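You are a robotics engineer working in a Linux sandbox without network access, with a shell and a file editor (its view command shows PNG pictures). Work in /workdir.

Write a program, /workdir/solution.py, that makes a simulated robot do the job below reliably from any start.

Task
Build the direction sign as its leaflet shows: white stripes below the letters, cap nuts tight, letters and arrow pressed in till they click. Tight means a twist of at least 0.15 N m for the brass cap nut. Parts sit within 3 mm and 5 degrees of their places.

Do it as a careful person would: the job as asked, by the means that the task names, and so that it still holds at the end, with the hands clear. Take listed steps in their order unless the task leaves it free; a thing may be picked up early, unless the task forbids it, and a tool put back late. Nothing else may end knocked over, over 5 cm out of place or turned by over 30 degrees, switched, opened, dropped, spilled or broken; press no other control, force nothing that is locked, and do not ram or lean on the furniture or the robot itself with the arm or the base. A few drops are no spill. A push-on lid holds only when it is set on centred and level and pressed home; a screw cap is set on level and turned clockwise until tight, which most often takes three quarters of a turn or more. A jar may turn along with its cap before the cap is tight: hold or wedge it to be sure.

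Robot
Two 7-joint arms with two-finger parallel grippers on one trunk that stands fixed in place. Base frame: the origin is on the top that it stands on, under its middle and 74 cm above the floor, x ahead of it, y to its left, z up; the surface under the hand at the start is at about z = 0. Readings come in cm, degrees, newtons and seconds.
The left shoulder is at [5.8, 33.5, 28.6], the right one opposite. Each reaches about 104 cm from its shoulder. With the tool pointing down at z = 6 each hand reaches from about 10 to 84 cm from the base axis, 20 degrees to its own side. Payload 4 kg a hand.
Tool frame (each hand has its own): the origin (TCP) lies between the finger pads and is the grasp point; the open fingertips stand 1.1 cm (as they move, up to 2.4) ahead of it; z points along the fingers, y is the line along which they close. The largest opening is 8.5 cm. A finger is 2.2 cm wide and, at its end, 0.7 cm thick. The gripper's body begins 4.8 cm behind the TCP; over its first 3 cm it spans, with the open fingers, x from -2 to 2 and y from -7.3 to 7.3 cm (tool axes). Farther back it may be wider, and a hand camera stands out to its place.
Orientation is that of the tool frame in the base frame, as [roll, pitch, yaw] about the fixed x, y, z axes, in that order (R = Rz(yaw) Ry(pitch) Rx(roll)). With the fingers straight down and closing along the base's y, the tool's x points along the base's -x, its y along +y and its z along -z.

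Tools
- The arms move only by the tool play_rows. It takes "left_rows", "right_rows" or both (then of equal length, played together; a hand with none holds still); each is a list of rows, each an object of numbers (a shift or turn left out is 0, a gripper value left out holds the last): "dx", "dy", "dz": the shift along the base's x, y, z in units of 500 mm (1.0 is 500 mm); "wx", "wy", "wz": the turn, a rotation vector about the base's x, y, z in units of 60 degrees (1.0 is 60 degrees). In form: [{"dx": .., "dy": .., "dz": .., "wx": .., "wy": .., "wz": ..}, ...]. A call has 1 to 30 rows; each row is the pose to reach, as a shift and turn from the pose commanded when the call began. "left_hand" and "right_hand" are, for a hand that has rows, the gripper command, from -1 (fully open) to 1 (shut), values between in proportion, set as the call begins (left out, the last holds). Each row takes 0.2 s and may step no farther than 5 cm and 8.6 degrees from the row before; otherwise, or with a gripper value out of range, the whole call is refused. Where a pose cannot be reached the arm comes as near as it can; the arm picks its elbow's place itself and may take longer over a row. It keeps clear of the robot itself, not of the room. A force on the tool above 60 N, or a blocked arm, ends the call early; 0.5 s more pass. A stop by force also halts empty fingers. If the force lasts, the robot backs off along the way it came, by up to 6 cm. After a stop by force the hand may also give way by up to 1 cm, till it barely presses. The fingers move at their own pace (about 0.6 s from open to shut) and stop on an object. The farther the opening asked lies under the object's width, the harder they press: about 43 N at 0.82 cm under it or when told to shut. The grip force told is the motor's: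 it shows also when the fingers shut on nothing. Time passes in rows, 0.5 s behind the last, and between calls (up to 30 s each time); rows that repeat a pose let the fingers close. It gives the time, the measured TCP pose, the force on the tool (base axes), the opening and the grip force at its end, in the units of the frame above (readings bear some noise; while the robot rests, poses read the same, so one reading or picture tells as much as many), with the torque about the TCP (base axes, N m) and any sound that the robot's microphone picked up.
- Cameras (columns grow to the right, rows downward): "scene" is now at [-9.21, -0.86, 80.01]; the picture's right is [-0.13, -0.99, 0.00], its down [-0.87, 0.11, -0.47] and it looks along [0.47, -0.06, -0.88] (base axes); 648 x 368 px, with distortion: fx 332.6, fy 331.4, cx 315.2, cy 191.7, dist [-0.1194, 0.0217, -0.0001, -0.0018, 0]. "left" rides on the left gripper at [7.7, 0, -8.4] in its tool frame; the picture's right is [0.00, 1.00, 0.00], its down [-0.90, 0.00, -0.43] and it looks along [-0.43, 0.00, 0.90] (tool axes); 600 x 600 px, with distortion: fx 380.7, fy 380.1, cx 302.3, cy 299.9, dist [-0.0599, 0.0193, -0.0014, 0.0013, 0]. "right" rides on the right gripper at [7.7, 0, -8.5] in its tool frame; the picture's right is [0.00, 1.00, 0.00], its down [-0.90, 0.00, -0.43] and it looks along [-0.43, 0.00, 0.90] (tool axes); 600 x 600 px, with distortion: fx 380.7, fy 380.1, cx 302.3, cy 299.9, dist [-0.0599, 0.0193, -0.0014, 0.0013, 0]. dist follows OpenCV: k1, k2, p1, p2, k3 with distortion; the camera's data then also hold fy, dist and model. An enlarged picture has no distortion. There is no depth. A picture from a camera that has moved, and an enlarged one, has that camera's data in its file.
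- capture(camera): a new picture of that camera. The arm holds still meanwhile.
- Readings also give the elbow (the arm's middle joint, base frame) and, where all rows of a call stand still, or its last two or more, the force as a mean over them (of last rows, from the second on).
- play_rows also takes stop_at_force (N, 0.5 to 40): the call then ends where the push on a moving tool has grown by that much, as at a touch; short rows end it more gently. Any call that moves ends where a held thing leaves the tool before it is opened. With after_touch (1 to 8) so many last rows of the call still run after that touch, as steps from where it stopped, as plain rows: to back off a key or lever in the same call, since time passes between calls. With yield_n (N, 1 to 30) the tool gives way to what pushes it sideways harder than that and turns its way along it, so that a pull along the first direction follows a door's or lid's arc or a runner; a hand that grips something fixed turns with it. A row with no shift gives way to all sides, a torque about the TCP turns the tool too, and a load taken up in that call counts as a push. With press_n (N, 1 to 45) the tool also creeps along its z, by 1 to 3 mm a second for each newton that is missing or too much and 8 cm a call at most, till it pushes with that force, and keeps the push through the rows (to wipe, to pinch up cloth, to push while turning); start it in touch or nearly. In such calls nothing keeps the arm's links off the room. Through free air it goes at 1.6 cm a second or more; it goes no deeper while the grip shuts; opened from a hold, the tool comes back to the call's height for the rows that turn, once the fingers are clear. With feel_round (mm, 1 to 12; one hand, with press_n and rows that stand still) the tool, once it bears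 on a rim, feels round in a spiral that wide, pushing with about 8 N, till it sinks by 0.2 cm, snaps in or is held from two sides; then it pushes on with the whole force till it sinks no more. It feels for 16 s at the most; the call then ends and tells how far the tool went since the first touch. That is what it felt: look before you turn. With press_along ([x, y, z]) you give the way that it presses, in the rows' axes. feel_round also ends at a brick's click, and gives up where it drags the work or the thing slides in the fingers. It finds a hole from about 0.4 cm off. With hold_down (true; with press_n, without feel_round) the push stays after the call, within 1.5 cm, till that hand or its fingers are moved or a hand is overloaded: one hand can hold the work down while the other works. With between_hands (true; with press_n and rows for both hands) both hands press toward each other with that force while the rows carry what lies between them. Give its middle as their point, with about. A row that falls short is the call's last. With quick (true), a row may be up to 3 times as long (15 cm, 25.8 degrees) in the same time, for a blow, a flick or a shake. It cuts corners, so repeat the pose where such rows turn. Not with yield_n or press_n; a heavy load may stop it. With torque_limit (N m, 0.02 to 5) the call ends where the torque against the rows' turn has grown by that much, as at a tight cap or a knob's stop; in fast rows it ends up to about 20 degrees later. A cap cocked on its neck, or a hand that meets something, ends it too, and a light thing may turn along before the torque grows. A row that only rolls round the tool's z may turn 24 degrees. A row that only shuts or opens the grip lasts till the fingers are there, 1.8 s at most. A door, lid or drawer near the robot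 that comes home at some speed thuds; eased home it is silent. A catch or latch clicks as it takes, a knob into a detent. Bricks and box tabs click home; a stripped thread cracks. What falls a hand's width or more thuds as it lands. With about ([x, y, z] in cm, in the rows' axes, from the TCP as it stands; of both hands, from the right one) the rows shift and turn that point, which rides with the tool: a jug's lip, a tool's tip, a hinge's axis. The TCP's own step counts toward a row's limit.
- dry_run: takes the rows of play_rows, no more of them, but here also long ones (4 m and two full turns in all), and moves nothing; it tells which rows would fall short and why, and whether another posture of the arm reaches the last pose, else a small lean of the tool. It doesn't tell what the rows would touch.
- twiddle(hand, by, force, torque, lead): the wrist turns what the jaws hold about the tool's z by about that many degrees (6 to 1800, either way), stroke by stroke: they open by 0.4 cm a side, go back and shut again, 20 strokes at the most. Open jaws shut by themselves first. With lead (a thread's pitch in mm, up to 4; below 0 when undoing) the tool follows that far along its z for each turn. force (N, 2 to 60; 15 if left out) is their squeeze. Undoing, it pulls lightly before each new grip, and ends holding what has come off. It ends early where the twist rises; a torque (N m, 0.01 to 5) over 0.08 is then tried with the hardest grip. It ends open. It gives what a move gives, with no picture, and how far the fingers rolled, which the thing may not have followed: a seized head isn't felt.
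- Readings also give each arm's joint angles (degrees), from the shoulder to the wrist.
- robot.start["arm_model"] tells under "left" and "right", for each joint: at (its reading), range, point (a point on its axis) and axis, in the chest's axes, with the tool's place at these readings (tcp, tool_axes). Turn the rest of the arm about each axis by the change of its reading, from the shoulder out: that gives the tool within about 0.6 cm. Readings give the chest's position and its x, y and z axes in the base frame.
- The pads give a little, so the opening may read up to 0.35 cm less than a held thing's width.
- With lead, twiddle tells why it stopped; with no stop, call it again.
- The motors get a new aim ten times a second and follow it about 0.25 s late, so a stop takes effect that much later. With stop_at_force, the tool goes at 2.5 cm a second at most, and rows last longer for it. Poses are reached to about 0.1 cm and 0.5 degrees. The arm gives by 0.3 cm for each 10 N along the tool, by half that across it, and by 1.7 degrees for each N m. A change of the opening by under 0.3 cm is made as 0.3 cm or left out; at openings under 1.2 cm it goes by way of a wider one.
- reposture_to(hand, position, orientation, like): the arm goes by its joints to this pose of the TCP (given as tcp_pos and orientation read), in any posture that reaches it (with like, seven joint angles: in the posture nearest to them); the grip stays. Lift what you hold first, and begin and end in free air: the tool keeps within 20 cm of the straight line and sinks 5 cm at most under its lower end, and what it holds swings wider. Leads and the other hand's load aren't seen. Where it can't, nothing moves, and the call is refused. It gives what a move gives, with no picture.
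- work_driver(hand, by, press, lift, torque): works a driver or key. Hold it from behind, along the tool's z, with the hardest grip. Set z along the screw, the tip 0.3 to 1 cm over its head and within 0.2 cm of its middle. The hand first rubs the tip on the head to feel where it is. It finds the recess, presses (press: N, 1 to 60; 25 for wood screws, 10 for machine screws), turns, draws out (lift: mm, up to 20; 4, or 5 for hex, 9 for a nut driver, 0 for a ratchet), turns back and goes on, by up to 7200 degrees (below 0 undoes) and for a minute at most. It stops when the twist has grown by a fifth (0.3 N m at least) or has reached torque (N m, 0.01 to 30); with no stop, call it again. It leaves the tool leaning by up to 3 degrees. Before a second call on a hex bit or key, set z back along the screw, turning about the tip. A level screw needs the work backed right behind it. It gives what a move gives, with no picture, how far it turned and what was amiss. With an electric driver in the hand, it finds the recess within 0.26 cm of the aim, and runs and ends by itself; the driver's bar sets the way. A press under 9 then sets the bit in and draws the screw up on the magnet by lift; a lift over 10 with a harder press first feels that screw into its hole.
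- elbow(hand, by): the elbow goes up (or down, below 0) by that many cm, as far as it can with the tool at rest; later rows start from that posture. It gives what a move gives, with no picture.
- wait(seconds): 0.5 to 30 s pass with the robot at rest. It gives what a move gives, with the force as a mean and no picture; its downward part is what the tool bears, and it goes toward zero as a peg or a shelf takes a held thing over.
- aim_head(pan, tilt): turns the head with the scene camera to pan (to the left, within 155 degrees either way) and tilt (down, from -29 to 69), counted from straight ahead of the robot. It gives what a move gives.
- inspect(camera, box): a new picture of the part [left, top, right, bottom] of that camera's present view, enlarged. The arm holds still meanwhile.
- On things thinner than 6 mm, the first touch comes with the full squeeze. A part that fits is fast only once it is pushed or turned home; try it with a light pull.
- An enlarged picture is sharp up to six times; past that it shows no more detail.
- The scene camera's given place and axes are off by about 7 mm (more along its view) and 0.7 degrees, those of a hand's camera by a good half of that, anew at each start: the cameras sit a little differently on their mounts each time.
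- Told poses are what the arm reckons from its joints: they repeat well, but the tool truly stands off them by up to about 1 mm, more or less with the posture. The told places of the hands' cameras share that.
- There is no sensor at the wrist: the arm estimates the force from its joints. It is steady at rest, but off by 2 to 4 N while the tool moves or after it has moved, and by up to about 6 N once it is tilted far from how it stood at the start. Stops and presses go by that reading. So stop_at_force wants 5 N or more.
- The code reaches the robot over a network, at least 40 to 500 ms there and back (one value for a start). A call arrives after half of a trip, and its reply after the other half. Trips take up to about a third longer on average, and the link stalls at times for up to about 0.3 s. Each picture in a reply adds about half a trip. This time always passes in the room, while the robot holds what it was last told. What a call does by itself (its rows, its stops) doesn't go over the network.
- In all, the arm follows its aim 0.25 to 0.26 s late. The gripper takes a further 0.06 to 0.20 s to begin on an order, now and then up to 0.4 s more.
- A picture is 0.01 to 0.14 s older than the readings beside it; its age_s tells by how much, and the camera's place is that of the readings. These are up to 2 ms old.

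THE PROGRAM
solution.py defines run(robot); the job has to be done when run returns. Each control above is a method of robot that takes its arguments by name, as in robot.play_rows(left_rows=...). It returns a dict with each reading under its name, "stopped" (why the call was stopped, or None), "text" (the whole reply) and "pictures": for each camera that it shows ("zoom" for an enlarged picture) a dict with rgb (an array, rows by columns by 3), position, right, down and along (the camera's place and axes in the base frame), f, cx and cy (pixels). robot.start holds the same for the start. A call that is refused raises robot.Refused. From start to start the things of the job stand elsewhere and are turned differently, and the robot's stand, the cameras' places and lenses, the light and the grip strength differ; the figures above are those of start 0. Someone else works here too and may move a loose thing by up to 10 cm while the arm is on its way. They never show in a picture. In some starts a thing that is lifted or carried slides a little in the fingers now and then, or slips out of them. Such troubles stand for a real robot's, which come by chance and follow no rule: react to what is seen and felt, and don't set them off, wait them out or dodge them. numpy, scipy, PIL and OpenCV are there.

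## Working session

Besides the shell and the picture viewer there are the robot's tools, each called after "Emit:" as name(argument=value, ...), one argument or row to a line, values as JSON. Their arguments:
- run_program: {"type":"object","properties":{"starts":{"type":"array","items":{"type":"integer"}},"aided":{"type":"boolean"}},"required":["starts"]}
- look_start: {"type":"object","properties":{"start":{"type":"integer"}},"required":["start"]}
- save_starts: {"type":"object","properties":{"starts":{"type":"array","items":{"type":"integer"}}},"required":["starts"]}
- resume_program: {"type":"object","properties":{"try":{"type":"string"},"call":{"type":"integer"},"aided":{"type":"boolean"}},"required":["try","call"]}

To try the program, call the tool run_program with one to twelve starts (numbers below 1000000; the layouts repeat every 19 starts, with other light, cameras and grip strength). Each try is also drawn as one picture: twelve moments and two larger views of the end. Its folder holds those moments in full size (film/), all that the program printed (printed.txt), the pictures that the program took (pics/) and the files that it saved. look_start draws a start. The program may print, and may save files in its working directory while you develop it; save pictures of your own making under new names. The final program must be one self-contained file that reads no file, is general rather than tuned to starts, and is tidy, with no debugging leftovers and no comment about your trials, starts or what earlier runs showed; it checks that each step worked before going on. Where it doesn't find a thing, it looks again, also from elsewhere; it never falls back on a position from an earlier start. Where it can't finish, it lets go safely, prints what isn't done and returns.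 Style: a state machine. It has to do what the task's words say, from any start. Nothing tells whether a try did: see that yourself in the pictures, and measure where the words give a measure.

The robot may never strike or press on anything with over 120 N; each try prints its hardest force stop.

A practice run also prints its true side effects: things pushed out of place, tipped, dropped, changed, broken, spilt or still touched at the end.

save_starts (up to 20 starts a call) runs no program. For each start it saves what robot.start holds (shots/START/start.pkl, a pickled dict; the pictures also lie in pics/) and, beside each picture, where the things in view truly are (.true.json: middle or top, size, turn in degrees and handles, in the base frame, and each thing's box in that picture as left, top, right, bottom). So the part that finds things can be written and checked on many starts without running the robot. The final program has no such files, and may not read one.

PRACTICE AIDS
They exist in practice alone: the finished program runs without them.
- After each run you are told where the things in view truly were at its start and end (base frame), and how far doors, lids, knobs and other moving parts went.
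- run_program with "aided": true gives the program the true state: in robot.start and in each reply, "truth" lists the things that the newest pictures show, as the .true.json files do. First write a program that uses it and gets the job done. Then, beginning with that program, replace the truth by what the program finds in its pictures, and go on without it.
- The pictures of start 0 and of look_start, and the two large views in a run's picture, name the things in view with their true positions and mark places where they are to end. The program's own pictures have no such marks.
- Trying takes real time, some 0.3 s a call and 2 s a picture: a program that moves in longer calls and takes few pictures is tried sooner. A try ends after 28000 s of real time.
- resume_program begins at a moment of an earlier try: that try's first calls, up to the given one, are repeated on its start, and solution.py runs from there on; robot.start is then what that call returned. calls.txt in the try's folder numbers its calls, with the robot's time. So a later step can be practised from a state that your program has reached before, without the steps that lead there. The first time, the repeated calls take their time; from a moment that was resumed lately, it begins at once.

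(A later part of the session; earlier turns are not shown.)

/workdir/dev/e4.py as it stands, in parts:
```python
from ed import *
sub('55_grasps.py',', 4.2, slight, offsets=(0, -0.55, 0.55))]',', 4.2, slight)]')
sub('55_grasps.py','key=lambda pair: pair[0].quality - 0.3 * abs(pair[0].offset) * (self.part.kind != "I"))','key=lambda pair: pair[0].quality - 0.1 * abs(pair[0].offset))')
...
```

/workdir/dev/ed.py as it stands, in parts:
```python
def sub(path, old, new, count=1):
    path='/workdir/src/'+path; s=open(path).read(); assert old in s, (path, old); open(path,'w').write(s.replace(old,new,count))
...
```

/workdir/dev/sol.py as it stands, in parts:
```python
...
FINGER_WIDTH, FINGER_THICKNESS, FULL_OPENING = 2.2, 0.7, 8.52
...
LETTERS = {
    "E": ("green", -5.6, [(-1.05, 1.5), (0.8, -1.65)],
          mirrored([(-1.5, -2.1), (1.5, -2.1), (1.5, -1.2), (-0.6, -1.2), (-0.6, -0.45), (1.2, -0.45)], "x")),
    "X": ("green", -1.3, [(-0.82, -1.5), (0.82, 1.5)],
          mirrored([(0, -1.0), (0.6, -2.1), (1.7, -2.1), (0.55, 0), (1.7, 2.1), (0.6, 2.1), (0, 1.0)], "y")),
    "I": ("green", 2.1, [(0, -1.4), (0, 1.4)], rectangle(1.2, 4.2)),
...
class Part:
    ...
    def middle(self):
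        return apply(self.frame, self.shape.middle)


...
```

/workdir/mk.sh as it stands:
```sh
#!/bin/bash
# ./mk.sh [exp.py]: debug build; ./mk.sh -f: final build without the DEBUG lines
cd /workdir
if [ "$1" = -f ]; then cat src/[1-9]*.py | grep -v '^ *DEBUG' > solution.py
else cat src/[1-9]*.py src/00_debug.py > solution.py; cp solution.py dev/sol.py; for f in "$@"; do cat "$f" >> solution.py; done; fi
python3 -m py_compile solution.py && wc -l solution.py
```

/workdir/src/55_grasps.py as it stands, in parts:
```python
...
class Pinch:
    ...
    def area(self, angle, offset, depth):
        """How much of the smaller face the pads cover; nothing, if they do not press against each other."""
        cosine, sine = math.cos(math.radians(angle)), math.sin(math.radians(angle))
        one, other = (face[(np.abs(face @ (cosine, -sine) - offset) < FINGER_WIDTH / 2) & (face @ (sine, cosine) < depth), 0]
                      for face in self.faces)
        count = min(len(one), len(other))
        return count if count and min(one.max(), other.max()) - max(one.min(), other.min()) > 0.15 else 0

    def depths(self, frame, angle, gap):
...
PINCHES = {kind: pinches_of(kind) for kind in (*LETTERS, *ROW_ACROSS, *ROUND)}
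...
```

```bash
cd /workdir && cat src/45_fitting.py src/62_small.py; cat dev/rt.py dev/q39.py
```

```text
# ---------------------------------------------------------------- fitting shapes to pictures

FREE = (5, 5, 5, 60, 60, 60)                # how far a fit may leave its guess: x, y, z and the turns about them
LEVEL = (5, 5, 0.1, 0.3, 0.3, 60)
ON_LEVEL = (3, 3, 0.005, 0.01, 0.01, 5)
CAMERA_FREEDOM = (1,) * 6 + (0.04,) * 7     # its place on its mount, and the joints that carry it
COARSE_TO_FINE = (0.3, 0.2, 0.13, 0.08, 0.05, 0.03, 0.02)


class Edges:
    """The colour edges that a picture shows near the edges of a shape at a pose."""

    def __init__(self, picture, shape, frame, reach, cover=()):
        self.picture = picture
        local, directions = shape.edges_seen_from(apply(inverse(frame), picture.eye))
        points = apply(frame, local)
        pixels = picture.project(points)
        along = (picture.project(points + 0.01 * directions @ frame[:3, :3].T) - pixels) * 100
        self.scale = picture.scale(points.mean(axis=0)) if len(points) else 1.0
        keep = picture.shows(points, cover) & (np.linalg.norm(along, axis=1) > 0.25 * self.scale)
        self.local, self.pixels, along = local[keep], pixels[keep], unit(along[keep])
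        self.normals = along[:, ::-1] * (1, -1)
        self.lengthwise = np.abs(directions[keep, 0]) > 0.9
        self.width = max(reach * self.scale, 0.7)
        if not len(self.local):
            self.offsets = self.strengths = np.zeros((0, 1))
            return
        step = max(0.5, self.width / 6)
        offsets = np.arange(-17, 18) * step
        lines = self.pixels[:, None] + offsets[:, None] * self.normals[:, None]
        blur = float(np.clip(step, 1.0, 2.5))
        colours = sum(picture.sample(lines + k * blur * along[:, None], blur) for k in (-1.5, 0, 1.5)) / 3
        slope = np.linalg.norm(colours[:, 2:] - colours[:, :-2], axis=2) / (2 * step) * math.hypot(blur, 0.8)
        before, peak, after = slope[:, :-2], slope[:, 1:-1], slope[:, 2:]
        self.offsets = offsets[2:-2] + step * np.clip((after - before) / np.maximum(2 * (2 * peak - before - after), 1e-9), -0.5, 0.5)
        faint = 1.25 + 0.025 * colours[:, 2:-2].mean(axis=2)
        self.strengths = np.where((peak >= before) & (peak > after), peak ** 2 / (peak ** 2 + faint ** 2), 0)

    def match(self, frame):
        """The points, how far the picture's edges lie from them in pixels, and how sure that is."""
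        points = apply(frame, self.local)
        moved = np.sum((self.picture.project(points) - self.pixels) * self.normals, axis=1)
        apart = self.offsets - moved[:, None]
        weights = self.strengths * np.exp(-0.5 * (apart / self.width) ** 2)
        total = weights.sum(axis=1)
        return points, (weights * apart).sum(axis=1) / np.maximum(total, 1e-9), np.minimum(total, 1)

    def slopes(self, points):
        """How the points' pixels move along the normals as the points move."""
        view = self.picture.frame
        local = apply(inverse(view), points)
        across = self.normals * self.picture.focal / local[:, 2:]
        return np.c_[across, -np.sum(across * local[:, :2], axis=1) / local[:, 2]] @ view[:3, :3].T


def twist_rows(slopes, points, frame):
    """Slopes by a shift and a turn in a frame's own axes."""
    rotation = frame[:3, :3]
    return np.c_[slopes @ rotation, np.cross(points - frame[:3, 3], slopes) @ rotation * math.pi / 180]


def twist_between(first, second):
    change = inverse(first) @ second
    return np.r_[change[:3, 3], np.degrees(cv2.Rodrigues(change[:3, :3])[0][:, 0])]


def twisted(frame, twist):
    return frame @ pose(twist[:3], turn(twist[3:]))


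def adjust(items, pictures, reaches=COARSE_TO_FINE, camera=None, cover=()):
    """Fits (shape, guess, freedom) items to the pictures, and with them the errors of a camera if one
    is given. Returns the poses."""
    guesses = [guess for _, guess, _ in items] + ([np.eye(4)] if camera else [])
    frames = guesses[:len(items)] + ([camera.correction] if camera else [])
    stiffness = 1 / np.concatenate([freedom for _, _, freedom in items] + ([CAMERA_FREEDOM] if camera else [])) ** 2
    for reach in reaches:
        found = [(k, Edges(picture, item[0], frames[k], reach, cover)) for k, item in enumerate(items) for picture in pictures]
        for _ in range(3):
            normal = np.diag(stiffness)
            pull = -stiffness * np.concatenate([twist_between(*pair) for pair in zip(guesses, frames)] + ([camera.offsets] if camera else []))
            for k, edges in found:
                points, apart, sure = edges.match(frames[k])
                slopes = edges.slopes(points)
                rows = np.zeros((len(points), len(pull)))
                rows[:, 6 * k:6 * k + 6] = twist_rows(slopes, points, frames[k])
                if camera:
                    rows[:, -13:-7] = -twist_rows(slopes, points, edges.picture.frame)
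                    rows[:, -7:] = -np.transpose([np.sum(slopes * apply(lever, points), axis=1) for lever in edges.picture.levers])
                weights = sure / (1.5 * edges.width) ** 2
                normal += rows.T @ (rows * weights[:, None])
                pull += rows.T @ (apart * weights)
            change = np.linalg.solve(normal, pull)
            frames = [twisted(frame, change[6 * k:6 * k + 6]) for k, frame in enumerate(frames)]
            if camera:
                camera.correction, camera.offsets = frames[-1], camera.offsets + change[-7:]
    return frames[:len(items)]


def support(shape, frame, pictures, cover=(), reach=0.03):
    """How much of a shape's edges the pictures bear out, from 0 to 1."""
    shares = []
    for picture in pictures:
        sure = Edges(picture, shape, frame, reach, cover).match(frame)[2]
        shares.append(sure.sum() / max(len(sure), 25))
    return float(np.mean(shares))


def firm_support(shape, frame, pictures, cover=()):
    """The support of the edges along a long shape or that of the others, whichever is less."""
    edges = [Edges(picture, shape, frame, 0.04, cover) for picture in pictures]
    sure = np.concatenate([found.match(frame)[2] for found in edges])
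    lengthwise = np.concatenate([found.lengthwise for found in edges])
    return min(sure[group].sum() / max(group.sum(), 12) for group in (lengthwise, ~lengthwise))


def merit(shape, frame, pictures, cover=()):
    """The edge points that the pictures bear out, less the ones that they do not; for comparing poses."""
    return sum(np.sum(2 * Edges(picture, shape, frame, 0.025, cover).match(frame)[2] - 1.2) for picture in pictures)


def fit(shape, guess, pictures, freedom=FREE, reaches=COARSE_TO_FINE, cover=()):
    frame, = adjust([(shape, guess, np.array(freedom, float))], pictures, reaches, cover=cover)
    return frame, support(shape, frame, pictures, cover)


class Turned:
    """The edges of a shape that lies turned and shifted in its frame."""

    def __init__(self, shape, way):
        self.shape, self.way = shape, way

    def edges_seen_from(self, eye):
        points, directions = self.shape.edges_seen_from(apply(inverse(self.way), eye))
        return apply(self.way, points), directions @ self.way[:3, :3].T


def fit_lying(shape, guess, pictures, reaches, cover=(), rise=0.01):
    """Fits a shape that may slide and turn on its support, but keeps its slant."""
    level = pose(apply(guess, shape.middle))
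    way = inverse(level) @ guess
    level, share = fit(Turned(shape, way), level, pictures, (1, 1, rise, 0.1, 0.1, 30), reaches, cover)
    return level @ way, share


# ---------------------------------------------------------------- finding the small parts

def resting_places(part, frame, eye, bench):
    """The poses along the line of sight in which a part rests on the table, on a thing or with its pins in a thing."""
    ray = unit(apply(frame, part.shape.middle) - eye)
    points = apply(frame, part.shape.edges[:, :3])
    steps = -points[:, 2].min() / ray[2] - np.arange(0, 7, 0.1)
    gaps = bench.gap(points + steps[:, None, None] * ray, part, 0.5)
    rests = [steps[0]] * bool(gaps[0].min() > -0.45)
    upright = part.kind in LETTERS and frame[2, 2] > 0.99
    for bearing in (gaps, gaps[:, :len(part.shape.prisms[0].edges)])[:1 + upright]:
        touching = np.flatnonzero(bearing[:-1].min(axis=1) < 0)
        if len(touching) and (touching[-1] > 3 or not rests):
            rests.append(steps[touching[-1]] - 0.05)
    return [pose(ray * step) @ frame for step in rests]


def stable_near(kind, frame):
    """The stable poses, with the middle in the same place, that a part's pose is not far from."""
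    middle, poses = apply(frame, SHAPES[kind].middle), []
    for way in LYING[kind][0] + LYING[kind][2]:
        up = frame[:3, :3] @ way[2, :3]
        if angle_between(up, UP) < 35:
            poses.append(pose(middle) @ spin(*unit(np.cross(up, UP)) * angle_between(up, UP)) @ pose(-middle) @ frame)
    return poses


class Spotter:
    """Looks for small parts in one picture."""

    def __init__(self, picture, bench, room, low, high):
        self.picture, self.bench = picture, bench
        self.plan = plan = Plan(picture, low, high, 1.0, 8)
        self.open = plan.visible & room.on_table(plan.cells, -2)
        outside = plan.refined(picture.inside(picture.project(plan.coarse), 4)) < 0.6
        self.border = cv2.dilate(outside.astype(np.uint8), np.ones((7, 7)), borderValue=1) > 0
        table = table_cells(plan, room)
        if table.sum() < 200:
            self.open[:] = False
            table = ~self.open
        colours = plan.unlike(table)
        dark = ~plan.clear_of([(part.shape, part.frame) for part in bench.loose if part.kind in ROW_ACROSS] + bench.sign()[:1], 0.3)
        white = likeness("white", *colours) * np.where(dark, ramp(colours[2], -0.35, -0.1), 1)
        brass = cv2.morphologyEx(likeness("nut", *colours), cv2.MORPH_CLOSE, np.ones((9, 9)))
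        self.evidence = {"white": white.astype(np.float32), "brass": brass.astype(np.float32)}
        for part in bench.loose + bench.fitted() + bench.studs():
            if part.kind in ROW_ACROSS:
                self.explain(SHAPES["stripe"], part.frame)
            else:
                self.explain(part.shape, part.frame)

    def outline(self, shape, frame):
        """The cells that a part covers, as a small mask and the place of its corner."""
        pixels = np.round(self.plan.pixels(apply(frame, shape.skin))).astype(int)
        corner = pixels.min(axis=0) - 1
        mask = np.zeros(pixels.max(axis=0)[::-1] - corner[::-1] + 2, np.uint8)
        mask[pixels[:, 1] - corner[1], pixels[:, 0] - corner[0]] = 1
        return cv2.morphologyEx(mask, cv2.MORPH_CLOSE, np.ones((3, 3)), borderValue=0), corner

    def cells(self, shape, frame):
        mask, corner = self.outline(shape, frame)
        return cv2.warpAffine(mask, np.float32([(1, 0, corner[0]), (0, 1, corner[1])]), self.open.shape[::-1])

    def explain(self, shape, frame):
        covered = cv2.dilate(self.cells(shape, frame), np.ones((7, 7))) > 0
        for evidence in self.evidence.values():
            evidence[covered] = np.minimum(evidence[covered], 0.45)

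    def blobs(self):
        """Middles and colours of the patches that nothing explains and that show as a whole, the largest first."""
        found = []
        for colour, evidence in self.evidence.items():
            mask = cv2.morphologyEx((evidence > 0.5).astype(np.uint8), cv2.MORPH_OPEN, np.ones((4, 4)))
            count, labels, stats, middles = cv2.connectedComponentsWithStats(mask)
            for k in range(1, count):
                area = stats[k, cv2.CC_STAT_AREA] / self.plan.scale ** 2
                if 1.2 < area < 70 and self.open[labels == k].mean() > 0.6 and not self.border[labels == k].any():
                    found.append((area, colour, stats[k, :4], self.plan.places(middles[k])))
        return sorted(found, key=lambda blob: -blob[0])

    def guesses(self, kinds, colour, box, middle, rarity):
        """Poses whose outlines match a patch, the best first."""
        left, top = np.maximum(box[:2] - 14, 0)
        window = 2 * self.evidence[colour][top:box[1] + box[3] + 14, left:box[0] + box[2] + 14] - 1
        window = cv2.copyMakeBorder(window, *[24] * 4, cv2.BORDER_CONSTANT, value=-1)
        found = []
        for kind in kinds:
            for way in LYING[kind][rarity]:
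                for yaw in (0,) if kind in ROUND and not rarity else range(0, 360, 12):
                    frame = pose(middle * (1, 1, 0)) @ spin(z=yaw) @ way
                    mask, corner = self.outline(SHAPES[kind], frame)
                    if mask.shape[0] <= window.shape[0] and mask.shape[1] <= window.shape[1]:
                        _, score, _, pixel = cv2.minMaxLoc(cv2.matchTemplate(window, mask.astype(np.float32), cv2.TM_CCORR))
                        moved = (np.array(pixel) + (left - 24, top - 24) - corner) / self.plan.scale
                        found.append((score, kind, shift(*moved) @ frame))
        chosen = []
        for score, kind, frame in sorted(found, key=lambda guess: -guess[0]):
            alike = [other for name, other in chosen if name == kind]
            if len(alike) < 3 and not any(np.linalg.norm(twist_between(other, same)[3:]) < 30
                                          for other in alike for same in equivalents(kind, frame)):
                chosen.append((kind, frame))
                if len(chosen) == 5:
                    break
        return chosen

    def judged(self, kind, frame, patch, leaning, weight):
        """A part fitted to the picture; its worth tells how well it explains a patch, from 0 to 1."""
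        part, (area, colour) = Part(kind, frame, 0.0), patch[:2]
        reaches, eye = (0.2, 0.13, 0.08, 0.05, 0.03), self.picture.eye
        fits = [fit(part.shape, guess, [self.picture], (1, 1, 0.3, 15, 15, 30), reaches) if leaning
                else fit_lying(part.shape, guess, [self.picture], reaches) for guess in resting_places(part, frame, eye, self.bench)]
        frame, edges = max(fits, key=lambda way: way[1] - 0.03 * apply(way[0], part.shape.middle)[2], default=(frame, 0))
        part.frame = min(resting_places(part, frame, eye, self.bench), key=lambda place: distance(place, frame), default=frame)
        filled = self.evidence[colour][(self.cells(part.shape, frame) > 0) & self.open]
        full = min(1.0, filled.sum() / max(len(filled), 1) / (0.9 if kind in LETTERS else 0.7))
        DEBUG("   judge", kind, part.middle.round(1), round(heading(frame)), round(angle_between(frame[:3, 2], UP)), round(edges, 2), round(full, 2), np.sum(filled > .5) / 64, level=3)
        share = min(1.0, np.sum(filled > 0.5) / self.plan.scale ** 2 / area)
        points = apply(part.frame, part.shape.edges[:, :3])
        if leaning and share > 0.8 and not (self.bench.gap(points, part) < np.minimum(points[:, 2] - 0.01, 0.4)).any():
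            weight *= 0.8       # there is nothing to lean on
        if edges > (0.3 if kind == "barrel" else 0.45) and full > 0.6:
            part.worth = weight * edges * full ** 2 * share
        return part

    def identify(self, kinds, patch, expected):
        """The part that explains a patch best, or None. Rarer ways to lie are tried only if the usual ones fit badly."""
        tried, best = [], None
        if expected and expected.kind in kinds and np.linalg.norm(expected.middle - patch[3]) < 2:
            tried.append(self.judged(expected.kind, expected.frame, patch, False, 0.95))
        for rarity, weight in enumerate((1, 0.9, 0.7)):
            for kind, frame in self.guesses(kinds, *patch[1:], rarity):
                tried.append(self.judged(kind, frame, patch, rarity == 1, weight))
                if tried[-1].worth > 0.85:
                    return tried[-1]
            best = max(tried, key=lambda part: part.worth, default=None)
            if best and best.kind in LETTERS and rarity < 2:
                tried += [self.judged(best.kind, frame, patch, False, weight) for frame in stable_near(best.kind, best.frame)]
                tried.append(self.judged(best.kind, best.frame, patch, True, 0.9))
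                best = max(tried, key=lambda part: part.worth)
            if best and best.worth > 0.55:
                break
        return best if best and best.worth > 0.22 else None

    def parts(self, kinds, expected=None):
        """The parts of these kinds that the picture shows, apart from the ones explained before."""
        found, hopeless = [], []
        while True:
            blobs = [blob for blob in self.blobs() if not any(np.array_equal(blob[2], box) for box in hopeless)]
            if not blobs:
                return found
            _, colour, box, _ = blobs[0]
            DEBUG("  blob", colour, blobs[0][3].round(1), round(blobs[0][0], 1), level=2)
            best = self.identify([kind for kind in kinds if (kind == "nut") == (colour == "brass")], blobs[0], expected)
            DEBUG("  ->", best and (best.kind, round(best.worth, 2)), level=2)
            if best:
                found.append(best)
                self.explain(best.shape, best.frame)
            else:
                hopeless.append(box)
from t import *
import sol, glob, os
class Run:
    def __init__(s,name):
        s.dir='/workdir/runs/'+name
        s.calls=[l.split() for l in open(s.dir+'/calls.txt')]
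        pc=[int(c[0]) for c in s.calls if c[-1] in('capture','inspect')]
        fs=[f for f in sorted(glob.glob(s.dir+'/pics/*.png'),key=lambda f:int(os.path.basename(f).split('_')[0])) if not os.path.basename(f).startswith('000')]
        s.replies={}
        if os.path.exists(s.dir+'/replies.pkl'):
            with open(s.dir+'/replies.pkl','rb') as f:
                while True:
                    try: c,n,k,r=pickle.load(f); s.replies[c]=(n,k,r)
                    except EOFError: break
            pc=[c for c,(n,k,r) in s.replies.items() if n in('capture','inspect')]
            fs=fs[-len(pc):]
        s.files=dict(zip(pc,fs))
        s.states=sorted(int(os.path.basename(f)[1:5]) for f in glob.glob(s.dir+'/s*.pkz'))
    def job(s,call):
        c=max(x for x in s.states if x<=call)
        job,name,_=debug_load(f'{s.dir}/s{c:04d}.pkz',Replay(s,c)); job.state=name; job.call=c
        if s.dir.split('/')[-1]<'020' and job.bench.fixtures: job.bench.fixtures[0].frame=shift(0.5)@job.bench.fixtures[0].frame
        return job
    def data(s,call):
        f=s.files[call]
        if s.replies: d=dict(next(iter(s.replies[call][2]['pictures'].values())))
        else: d=json.load(open(f[:-4]+'.json'))
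        d['rgb']=cv2.imread(f)[:,:,::-1]; return d
    def reading(s,call):
        return next(s.replies[c][2] for c in range(call,0,-1) if 'clock' in s.replies.get(c,(0,0,{}))[2] and 'left_tcp_pos' in s.replies[c][2])
    def pic(s,job,call,cam=None):
        b=job.body
        if s.replies: cam=s.replies[call][1]['camera']; b.reading=s.reading(call)
        p=Picture(b.cameras[cam],s.data(call))
        if cam in HANDS: p.levers=b.arms[cam].levers(b.posture(cam)); b.tools[cam]=b.arm_error(cam)@p.told@inverse(p.camera.mount)
        return b.covered(p)
class Replay:
    class Refused(Exception): pass
    def __init__(s,run,call): s.run,s.at=run,call
    def __getattr__(s,name):
        def g(**k):
            s.at+=1; n,k0,r=s.run.replies[s.at]; assert n==name,(s.at,n,name); sol.DEBUG_STATE['calls']=s.at
            if n in('capture','inspect'): r=dict(r,pictures={next(iter(r['pictures'])):s.run.data(s.at)})
            return r
        return g
from rt import *
import sys,re
sol.DEBUG_LEVEL=0
def rough(kind,frame,picture):
    spots=np.concatenate([circle(r,corners=16) for r in (0.08,0.16,0.24,0.32)]); basis=np.c_[spots,np.ones(len(spots))]
    out=[]
    for pin in LETTERS[kind][2]:
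        pts=apply(frame,np.c_[spots+pin,np.zeros(len(spots))])
        if picture.shows(pts).all():
            logs=np.log(picture.sample(picture.project(pts)[None],max(0.5,0.03*picture.scale(pts[0])))[0].mean(axis=1)+8)
            out.append(np.std(logs-basis@np.linalg.lstsq(basis,logs,rcond=None)[0]))
    return out
U=[];D=[]
for d in sorted(glob.glob('../runs/021_*')+glob.glob('../runs/022_*')):
    r=Run(d[8:]); seen=set()
    for l in open(d+'/log.txt'):
        m=re.match(r'\[(\d+) \d+s\] (refined|seated) (\w+) ',l)
        if not m or m[3] not in LETTERS or m[3]=='I': continue
        c=int(m[1]); kind=m[3]
        nxt=[s for s in r.states if s>=c]
        if not nxt: continue
        job=r.job(nxt[0]); 
        if job.part is None or job.part.kind!=kind: continue
        f=job.part.frame if m[2]=='refined' else job.bench.plate.frame@job.seat
        key=(kind,*f[:3,3].round(0))
        if key in seen or abs(f[2,2])<.7: continue
        seen.add(key); p=r.pic(job,c)
        if m[2]=='seated':
            f,s=fit(SHAPES[kind],f,[p],(.1,.1,.3,1,1,1),COARSE_TO_FINE[2:])
        if support(SHAPES[kind],f,[p])<.5: continue
        tr=[t for t in r.replies[c][2]['truth'] if t['name'].endswith(('letter '+kind.lower(),) if kind!='arrow' else 'arrow') ]
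        g=f if f[2,2]<0 else turned_over(kind,f)
        v=rough(kind,g,p)
        if not tr: tilt=None
        else: tilt=tr[0].get('tilt')
        if tilt is not None and tilt<60: U.append((np.round(v,3).tolist(),d[8:],c,kind))
        else: print(d[8:],c,m[2],kind,'tilt',tilt,np.round(v,3))
print(len(U),sum(len(u[0])==0 for u in U),sum(len(u[0])==1 for u in U))
print(*sorted(U,key=lambda u:-min(u[0],default=0))[:6],sep='\n'); print(*sorted(U,key=lambda u:-max(u[0],default=0))[:6],sep='\n')
```

```bash
cd /workdir && cat src/40_shapes.py | sed -n 1,200p; cat dev/ed.py dev/L dev/V dev/q36.py dev/plan2.py
```

```text
# ---------------------------------------------------------------- the shapes of the parts

def circle(radius, centre=(0, 0), corners=32):
    angles = np.arange(corners) * 2 * math.pi / corners
    return np.c_[np.cos(angles), np.sin(angles)] * radius + centre


def rectangle(length, width, centre=(0, 0)):
    return np.array([(-1, -1), (1, -1), (1, 1), (-1, 1)]) * (length / 2, width / 2) + centre


def mirrored(half, axis):
    """The outline made of a half and its mirror image."""
    half = np.array(half, float)
    other = half[::-1] * ((-1, 1) if axis == "y" else (1, -1))
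    return np.array([*half, *(point for point in other if not np.isclose(half, point).all(axis=1).any())])


def along_outline(outline, spacing):
    """Evenly spread points on an outline, with the outline's direction at each."""
    points, directions = [], []
    for start, end in zip(outline, np.roll(outline, -1, axis=0)):
        count = max(1, round(np.linalg.norm(end - start) / spacing))
        points.append(start + (end - start) * (np.arange(count)[:, None] + 0.5) / count)
        directions.append(np.tile(unit(end - start), (count, 1)))
    return np.concatenate(points), np.concatenate(directions)


class Prism:
    """An anticlockwise outline drawn up from bottom to top, with outlines marked on its top."""

    def __init__(self, outline, bottom, top, spacing=0.15, marks=(), ends=(True, True)):
        self.outline, self.bottom, self.top = np.array(outline, float), bottom, top
        self.low, self.high = self.outline.min(axis=0), self.outline.max(axis=0)
        self.cell = (self.high - self.low + 2).max() / 300
        columns, rows = np.ceil((self.high - self.low + 2) / self.cell).astype(int)
        inside = np.zeros((rows, columns), np.uint8)
        cv2.fillPoly(inside, [np.round((self.outline - self.low + 1) / self.cell * 16).astype(np.int32)], 1, shift=4)
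        self.field = self.cell * (cv2.distanceTransform(1 - inside, cv2.DIST_L2, 5)
                                  - np.maximum(cv2.distanceTransform(inside, cv2.DIST_L2, 5) - 1, 0))
        rows = []

        def add(points, directions, one_face, other_face, sharp):
            rows.append(np.column_stack([np.broadcast_to(value, (len(points), 3)) for value in
                                         (points, directions, one_face, other_face)] + [np.full(len(points), sharp)]))

        points, directions = (np.pad(value, ((0, 0), (0, 1))) for value in along_outline(self.outline, spacing))
        for height, face, shown in zip((bottom, top), (-UP, UP), ends):
            if shown:
                add(points + height * UP, directions, np.cross(directions, UP), face, True)
        normals = np.cross(np.pad(unit(np.roll(self.outline, -1, axis=0) - self.outline), ((0, 0), (0, 1))), UP)
        count = max(1, round((top - bottom) / min(spacing, 0.25)))
        heights = bottom + (top - bottom) * (np.arange(count) + 0.5) / count
        for corner, before, after in zip(self.outline, np.roll(normals, 1, axis=0), normals):
            add(np.c_[np.tile(corner, (count, 1)), heights], UP, before, after, before @ after < 0.9)
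        for mark in marks:
            points, directions = (np.pad(value, ((0, 0), (0, 1))) for value in along_outline(np.array(mark), spacing))
            add(points + top * UP, directions, UP, UP, True)
        self.edges = np.concatenate(rows)

    def moved(self, offset):
        prism = copy.copy(self)
        prism.outline, prism.low, prism.high = (value + offset[:2] for value in (self.outline, self.low, self.high))
        prism.bottom, prism.top = self.bottom + offset[2], self.top + offset[2]
        prism.edges = self.edges + np.pad(offset, (0, 10))
        return prism

    def across(self, points):
        """Signed distance from the outline."""
        index = np.round((points[..., :2] - self.low + 1) / self.cell)
        within = np.clip(index, 0, np.array(self.field.shape[::-1]) - 1).astype(int)
        return self.field[within[..., 1], within[..., 0]] + np.linalg.norm(index - within, axis=-1) * self.cell

    def gap(self, points):
        across, beyond = self.across(points), np.maximum(self.bottom - points[..., 2], points[..., 2] - self.top)
        return np.hypot(np.maximum(across, 0), np.maximum(beyond, 0)) + np.minimum(np.maximum(across, beyond), 0)

    def hides(self, points, eye, grow=0.0):
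        """Which points the prism, grown by so much, hides from the eye."""
        rays = eye - points
        rays[np.abs(rays) < 1e-6] = 1e-6
        low, high = np.r_[self.low, self.bottom + 0.01] - grow, np.r_[self.high, self.top - 0.01] + grow
        first, second = (low - points) / rays, (high - points) / rays
        enter, leave = np.maximum(np.minimum(first, second).max(axis=1), 0), np.minimum(np.maximum(first, second).min(axis=1), 1)
        hidden = leave > enter
        steps = enter[hidden, None] + (leave - enter)[hidden, None] * np.linspace(0.03, 0.97, 9)
        passed = points[hidden, None] + steps[..., None] * rays[hidden, None]
        hidden[hidden] = self.across(passed).min(axis=1) < grow - 0.02 - self.cell / 2
        return hidden


class Shape:
    """A rigid thing made of prisms. Its origin is on its underside."""

    def __init__(self, *prisms):
        self.prisms = prisms
        self.edges = np.concatenate([prism.edges for prism in prisms])
        self.corners = np.concatenate([np.c_[prism.outline, np.full(len(prism.outline), height)]
                                       for prism in prisms for height in (prism.bottom, prism.top)])
        self.outline, self.top = prisms[0].outline, prisms[0].top
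        self.low, self.high = self.corners.min(axis=0), self.corners.max(axis=0)
        self.middle = np.array([0, 0, (prisms[0].bottom + self.top) / 2])
        self.radius = np.linalg.norm(self.corners - self.middle, axis=1).max()

    def filling(self):
        """Points evenly spread through the shape."""
        axes = [np.arange(low + 0.03, high, 0.11) for low, high in zip(self.low, self.high)]
        points = np.stack(np.meshgrid(*axes), axis=-1).reshape(-1, 3)
        return points[self.gap(points) < 0.01]

    def skin(self):
        return self.filling[self.gap(self.filling) > -0.13]

    def gap(self, points):
        return np.min([prism.gap(points) for prism in self.prisms], axis=0)

    def hides(self, points, eye, grow=0.0):
        return np.any([prism.hides(points, eye, grow) for prism in self.prisms], axis=0)

    def edges_seen_from(self, eye):
        """Points on the edges that show from a place, and the edges' directions."""
        rays = unit(eye - self.edges[:, :3])
        one, other = (np.sum(rays * self.edges[:, k:k + 3], axis=1) for k in (6, 9))
        edges = self.edges[np.where(self.edges[:, 12] > 0, np.maximum(one, other) > 0.1, one * other < 0)]
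        edges = edges[~self.hides(edges[:, :3], eye)]
        return edges[:, :3], edges[:, 3:6]


PLATE_TOP, STUD_TOP, BARREL_HEIGHT, SLAT_THICKNESS = 1.2, 4.3, 1.8, 0.6
LETTER_THICKNESS, PIN_LENGTH, BOARD_TOP, REST_TOP, PLATE_ROUNDING = 1.2, 0.8, 1.4, 1.6, 0.12
NUT_WIDTH, NUT_TURNS, NUT_PITCH = 2.19, 6, 0.1
STUD_ALONG, ROW_ACROSS = 12.2, {"green": 4.5, "blue": -4.5}
STUDS = [(along, across) for across in ROW_ACROSS.values() for along in (-STUD_ALONG, STUD_ALONG)]

# For each letter: its slat, its place along the slat, its two pins and its outline.
LETTERS = {
    "E": ("green", -5.6, [(-1.05, 1.5), (0.8, -1.65)],
          mirrored([(-1.5, -2.1), (1.5, -2.1), (1.5, -1.2), (-0.6, -1.2), (-0.6, -0.45), (1.2, -0.45)], "x")),
    "X": ("green", -1.3, [(-0.82, -1.5), (0.82, 1.5)],
          mirrored([(0, -1.0), (0.6, -2.1), (1.7, -2.1), (0.55, 0), (1.7, 2.1), (0.6, 2.1), (0, 1.0)], "y")),
    "I": ("green", 2.1, [(0, -1.4), (0, 1.4)], rectangle(1.2, 4.2)),
    "T": ("green", 5.4, [(-1.0, 1.65), (0, -1.5)],
          mirrored([(0.45, -2.1), (0.45, 1.2), (1.6, 1.2), (1.6, 2.1)], "y")),
    "W": ("blue", -5.2, [(-1.95, 1.5), (1.1, -1.4)],
          mirrored([(0, 0.4), (0.6, -2.1), (1.6, -2.1), (2.6, 2.1), (1.6, 2.1), (1.1, -0.1), (0.5, 2.1)], "y")),
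    "C": ("blue", 0.1, [(-1.15, -0.6), (0.9, 1.65)],
          mirrored([(-1.6, -1.3), (-0.8, -2.1), (1.6, -2.1), (1.6, -1.2), (-0.4, -1.2), (-0.7, -0.9)], "x")),
    "arrow": ("blue", 5.7, [(-1.8, 0), (1.3, 0)],
              mirrored([(-2.6, -0.6), (0.2, -0.6), (0.2, -1.9), (2.6, 0)], "x")),
}
STRIPE = rectangle(21, 0.35, (0, -2.55))
BOARD_HOLES = [(-11.3, 4.02), (-10.33, -2.87), (-8.12, -4.87), (-3.23, -5.18), (1.62, -4.78), (4.76, -2.94), (-8.15, 4.98),
               (-4.76, 4.88), (-3.23, -2.08), (-1.74, 3.18), (1.86, 2.9), (8.38, 4.0), (11.2, 4.0), (4.72, 5.93)]


def slat_shape(colour):
    marks = [circle(0.35, (along, 0), 16) for along in (-STUD_ALONG, STUD_ALONG)] + [STRIPE]
    marks += [circle(0.235, (place + x, y), 12) for slat, place, pins, _ in LETTERS.values() if slat == colour for x, y in pins]
    return Shape(Prism(rectangle(28, 5.8), 0, SLAT_THICKNESS, 0.4, marks))


def pin_prisms(centre):
    return (Prism(circle(0.2, centre, 20), -0.56, 0, 0.08, ends=(False, False)),
            Prism(circle(0.15, centre, 20), -0.7, -0.64, 0.03, ends=(False, False)),
            Prism(circle(0.09, centre, 14), -PIN_LENGTH, -0.77, ends=(True, False)))


def letter_shape(pins, outline):
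    return Shape(Prism(outline, 0, LETTER_THICKNESS), *(prism for pin in pins for prism in pin_prisms(pin)))


def stud_prisms(centre):
    return (Prism(circle(0.3, centre, 20), PLATE_TOP, STUD_TOP - 0.15, 0.1),
            Prism(circle(0.2, centre, 12), STUD_TOP - 0.05, STUD_TOP, ends=(False, True)))


SHAPES = {name: letter_shape(pins, outline) for name, (_, _, pins, outline) in LETTERS.items()}
SHAPES.update(
    green=slat_shape("green"), blue=slat_shape("blue"),
    barrel=Shape(Prism(circle(0.95, corners=48), 0, BARREL_HEIGHT, marks=[circle(0.35, corners=24)])),
    nut=Shape(Prism(circle(NUT_WIDTH / 2, corners=40), 0, 1.17), Prism(circle(0.33, corners=28), 0, 0.02, ends=(True, False)),
              Prism(circle(0.3, corners=16), 1.1, 1.4, ends=(False, False))),
    stripe=Shape(Prism(STRIPE, SLAT_THICKNESS - 0.1, SLAT_THICKNESS, 1.0)),
    rest=Shape(Prism(rectangle(2.4, 5.8), 0, REST_TOP, 1.0)),
    finger=Shape(Prism(rectangle(FINGER_WIDTH, 0.85, (0, 0.425)), -4.0, 0, 1.0),
                 Prism(rectangle(1.8, 0.8, (0, 1.2)), -4.0, -0.6, 1.0),
                 Prism(rectangle(3.0, 3.0, (0, 1.9)), -8.0, -3.3, 1.0),
                 Prism(rectangle(3.0, 3.2, (0, 5.0)), -8.0, -4.3, 1.0)),
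    palm=Shape(Prism(rectangle(4.6, 12), -9.0, -4.6, 1.0)),
    leaflet=Shape(Prism([(0, 0), (16, 0), LEAFLET_TOP], -LEAFLET_WIDTH / 2, LEAFLET_WIDTH / 2, 1.0)),
    stud=Shape(*stud_prisms((0, 0))),
    board=Shape(Prism(rectangle(27, 16), 0, BOARD_TOP, 0.6, [circle(0.34, hole, 12) for hole in BOARD_HOLES])),
    plate=Shape(Prism(rectangle(31, 18), 0, PLATE_TOP - PLATE_ROUNDING, 0.6), *(prism for stud in STUDS for prism in stud_prisms(stud))))
def sub(path, old, new, count=1):
    path='/workdir/src/'+path; s=open(path).read(); assert old in s, (path, old); open(path,'w').write(s.replace(old,new,count))
def between(path, a, b, new):
    "replace from a up to (not including) b"
    path='/workdir/src/'+path; s=open(path).read(); i=s.index(a); j=s.index(b,i+1) if b else len(s); open(path,'w').write(s[:i]+new+s[j:])
#!/bin/bash
# L run from to [pattern]
awk -v a=$2 -v b=$3 '{ if (match($0,/^\[[0-9]+/)) c=substr($0,2,RLENGTH-1)+0; else if ($0 ~ /^  +\[/) next; if (c>=a && c<=b) print }' /workdir/runs/$1/log.txt | grep -E "${4:-.}" | sed 's/  */ /g' | cut -c1-${W:-170}
#!/usr/bin/env python3
# V run name... : montage of debug pictures
import sys,cv2,numpy as np,glob,os
sys.path.insert(0,'/workdir/dev'); from mont import mont
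ims,ls=[],[]; run=None
for a in sys.argv[1:]:
    if 'start' in a: run=a; continue
    for f in sorted(glob.glob(f'/workdir/runs/{run}/d{a.zfill(4) if a.isdigit() else a}*.jpg')): ims.append(cv2.imread(f)[:,:,::-1]); ls.append(run[4:]+' '+os.path.basename(f)[1:-4])
mont(ims,'/workdir/view/a.png',cols=int(os.environ.get('C',min(3,len(ims)))),size=int(os.environ.get('S',500)),labels=ls)
from rt import *
import sys
# why is there no grasp?
r=Run(sys.argv[1]); job=r.job(int(sys.argv[2])); P=job.planner(); part=job.part
print(job.state,part.kind,fmt(part.frame),[(q.kind,q.middle.round(1),round(q.worth,2)) for q in job.bench.loose if np.linalg.norm(q.middle-part.middle)<9])
print('board',fmt(job.bench.fixtures[0].frame),'plate',fmt(job.bench.plate.frame))
starts=equivalents(part.kind,part.frame)
for k,pinch in enumerate(PINCHES[part.kind]):
    for angle in pinch.angles:
        for frame,tilt,depths,key in P.options(starts,pinch,angle):
            g=max((Grasp(pinch,angle,o,d,0) for o,d in depths.items()),key=lambda g:g.quality)
            out=[]
            for hand in HANDS:
                for fl in (0,1):
                    t=frame@g.tool@spin(z=180*fl); sp=hand_spheres(g.width+FINGER_PLAY)
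                    out.append('span' if job.body.arms[hand].span(t) is None else 'gap' if (P.gap(apply(t,sp[:,:3]))-sp[:,3]).min()<.2 else round(P.hand_fits(hand,t,g.width+FINGER_PLAY,0)[1],1))
            print(k,angle,'tilt',round(tilt),(frame@g.tool)[:3,2].round(2),'depth',round(g.depth,2),'q',round(g.quality,2),out)
from t import *
import sys,glob,sol
sol.DEBUG_LEVEL=0
NAME={'standoff barrel':'barrel','brass cap nut':'nut','white pinned arrow':'arrow','green sign slat':'green','blue sign slat':'blue','dark sign backplate':'plate',**{f'white letter {k.lower()}':k for k in 'EXITWC'}}
class FR:
    class Refused(Exception): pass
    def __init__(s,st): s.start=st
def world(s):
    st=pickle.load(open(f'../shots/{s}/start.pkl','rb')); b=Body(FR(st)); be=Bench(); e=Eyes(b,be); T={}
    for f in glob.glob(f'../shots/{s}/pics/*.true.json'):
        j=json.load(open(f))
        for t in (j if isinstance(j,list) else j['things']):
            if t['name'] in NAME: T[(NAME[t['name']],*t['centre'])]=t
    g=[k for k in T if k[0]=='green'][0]; e.set_board(shift(g[1]-0.5,g[2]+62))
    b.room.leaflet=find_leaflet(b.covered(copy.copy(b.cameras['scene'].first)),b.room)
    for (k,x,y,z),t in T.items():
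        if k=='plate': e.set_plate(shift(x,y)@spin(z=t['yaw'])); assert abs((heading(be.plate.frame)-t['yaw']+90)%180-90)<1; be.yaws=(round(heading(be.plate.frame)),t['yaw'])
        elif k in ROW_ACROSS: be.loose.append(Part(k,shift(x,y,1.6)))
        else:
            w=min(LYING[k][0],key=lambda w:abs(angle_between(w[:3,2],UP)-t.get('tilt',0)))
            be.loose.append(Part(k,shift(x,y,0.6*(z>1.5))@spin(z=t['yaw']-(heading(w) if k!='I' else 0))@w))
    return b,be,e
def go(s):
    b,be,e=world(s); out=[]; t0=time.time()
    for kind in ORDER:
        while be.free_seats(kind):
            ps=be.of_kind(kind); seat=be.free_seats(kind)[0]
            if ps:
                p=ps[0]
                for k in range(3):
                    try: tr,final=Planner(b,be,p,np.zeros((0,3))).plan([be.plate.frame@x for x in be.free_seats(kind)],kind=='nut',0.57*(kind=='I'))
                    except Trouble as ex: out.append(f"!!{kind}{p.middle[:2].round()}"); break
                    g=tr.grasp
                    if not final or tr.cost>4 or kind=='I' or g.quality<0.5: out.append(f"{kind}{'' if final else '>'}{p.middle[:2].round().astype(int)}c{tr.cost:.1f}w{g.width}a{g.angle}q{g.quality:.2f}")
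                    if final: seat=min(be.free_seats(kind),key=lambda x:distance(be.plate.frame@x,tr.goal)); break
                    p.frame=tr.goal
                be.loose.remove(p)
            be.built.append(Part(kind,seat))
    print(s,be.yaws,b.room.leaflet is not None,*out,round(time.time()-t0),flush=True)
if __name__=='__main__':
    for s in map(int,sys.argv[1:]): go(s)
```

```bash
cd /workdir/dev && python3 - <<'E'
from ed import *
sub('55_grasps.py','''        one, other = (face[(np.abs(face @ (cosine, -sine) - offset) < FINGER_WIDTH / 2) & (face @ (sine, cosine) < depth), 0]
                      for face in self.faces)
        count = min(len(one), len(other))
        return count if count and min(one.max(), other.max()) - max(one.min(), other.min()) > 0.15 else 0
''','''        covered = [np.sort(face[(np.abs(face @ (cosine, -sine) - offset) < FINGER_WIDTH / 2) & (face @ (sine, cosine) < depth), 0])
                   for face in self.faces]
        count = min(map(len, covered))
        opposite = count and max(x[len(x) // 7] for x in covered) <= min(x[-1 - len(x) // 7] for x in covered)
        return count if opposite else 0
''')
sub('plan2.py','''                    g=tr.grasp''','''                    if tr is None: out.append(f"!sweep{kind}{p.middle[:2].round()}"); break
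                    g=tr.grasp''')
E
cd .. && ./mk.sh && cd dev && python3 - <<'E'
from t import *
for k in LETTERS:
    for p in PINCHES[k]: print(k,p.width,p.best,[p.area(0,o,0.5) for o in p.offsets])
E
(timeout 550 python3 plan2.py 0 1 2 3 4 5 6 7 8 9 > /tmp/p1.txt 2>&1 & timeout 550 python3 plan2.py 10 11 12 13 14 15 16 17 18 > /tmp/p2.txt 2>&1; wait; cat /tmp/p1.txt /tmp/p2.txt | cut -c1-400)
```

```text
2749 solution.py
E 4.2 264 [198, 242, 242, 242, 198]
E 3.0 108 [99, 99, 99, 77, 0]
E 3.0 108 [0, 77, 99, 99, 99]
X 4.2 132 [121, 121, 121, 121, 132]
X 3.4 24 [22, 22, 22, 22, 22]
X 3.4 24 [22, 22, 22, 22, 22]
I 4.2 144 [121, 132, 132, 132, 132, 132, 132, 132, 132]
I 1.2 264 [242]
I 1.2 264 [242]
T 4.2 120 [88, 110, 110, 110, 88]
T 0.9 264 [242, 242, 242, 242, 209]
T 3.2 120 [88, 110, 110, 110, 88]
W 4.2 120 [110, 0, 110, 0, 110]
W 5.2 36 [33, 33, 33, 33, 33]
C 4.2 264 [176, 220, 242, 209, 165]
C 3.2 0 [44, 0, 0, 0, 0]
C 3.2 0 [0, 0, 0, 0, 44]
arrow 1.2 264 [242, 242, 242, 231, 187]
arrow 5.2 24 [22, 22, 22, 22, 22]
arrow 3.8 12 [11, 11, 11, 11, 11]
0 (-91, -91.0) True I[49 37]c6.6w4.2a-50q0.44 21
1 (-17, -17.0) True nut>[ 38 -69]c0.7w2.19a0q0.83 I>[16  2]c5.9w1.2a0q0.83 I[36 -4]c4.6w4.2a40q0.56 12
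2 (-89, -89.0) True I[49 40]c5.5w4.2a-45q0.54 12
3 (-90, -90.0) True I>[47  8]c6.0w1.2a0q0.83 I[48  0]c4.7w4.2a-45q0.54 16
4 (-91, -91.0) True barrel[14 34]c5.0w1.88a-45q0.53 nut>[ 15 -27]c1.7w2.19a15q0.76 I[46 28]c5.1w4.2a-45q0.54 17
5 (-87, 93.0) True I>[8 9]c5.9w1.2a0q0.83 I[32  2]c4.5w4.2a40q0.56 12
6 (-84, 96.0) True nut>[  5 -22]c1.7w2.19a15q0.76 I[44 31]c5.1w4.2a40q0.56 14
7 (-90, -90.0) True I>[49  7]c6.2w1.2a0q0.83 I[46  6]c4.5w4.2a40q0.56 14
8 (-92, -92.0) True I[42  7]c4.9w4.2a-45q0.54 W[40 29]c6.4w5.2a0q0.33 19
9 (-92, -92.0) True I[56 30]c4.6w4.2a40q0.56 12
10 (-93, -93.0) True I>[49  1]c5.9w1.2a0q0.83 I[44  0]c4.5w4.2a40q0.56 15
11 (-63, -63.0) True nut[ 12 -22]c4.2w2.19a0q0.83 I[33 56]c4.5w4.2a-45q0.54 10
12 (-3, -3.0) True !!nut[ 37. -15.] !!nut[ 23. -20.] I[51 30]c4.7w4.2a40q0.56 T[17 36]c5.9w4.2a12q0.27 24
13 (-84, -84.0) True nut>[ 10 -22]c1.7w2.19a15q0.76 I[40 44]c6.3w4.2a-45q0.54 27
14 (-93, -93.0) True I[63 34]c4.6w4.2a-40q0.56 X[51 34]c3.7w4.2a-24q0.39 13
15 (-98, -98.0) True I>[20  9]c5.8w1.2a0q0.83 I[36 -4]c4.5w4.2a40q0.56 W[11 -2]c6.7w5.2a-45q0.69 18
16 (-92, -92.0) True nut>[  8 -25]c3.2w2.19a-30q0.69 I>[62 16]c6.4w1.2a0q0.83 I[20  2]c4.8w4.2a-45q0.54 18
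17 (-90, -90.0) True nut>[ 17 -29]c1.7w2.19a15q0.76 I>[48 41]c6.0w1.2a0q0.83 I[48 -6]c4.6w4.2a-40q0.56 20
18 (-89, -89.0) True I[50 29]c5.0w4.2a40q0.56 9Traceback (most recent call last):
  File "<stdin>", line 12, in <module>
  File "/workdir/dev/ed.py", line 2, in sub
    path='/workdir/src/'+path; s=open(path).read(); assert old in s, (path, old); open(path,'w').write(s.replace(old,new,count))
                                 ~~~~^^^^^^
FileNotFoundError: [Errno 2] No such file or directory: '/workdir/src/plan2.py'
```

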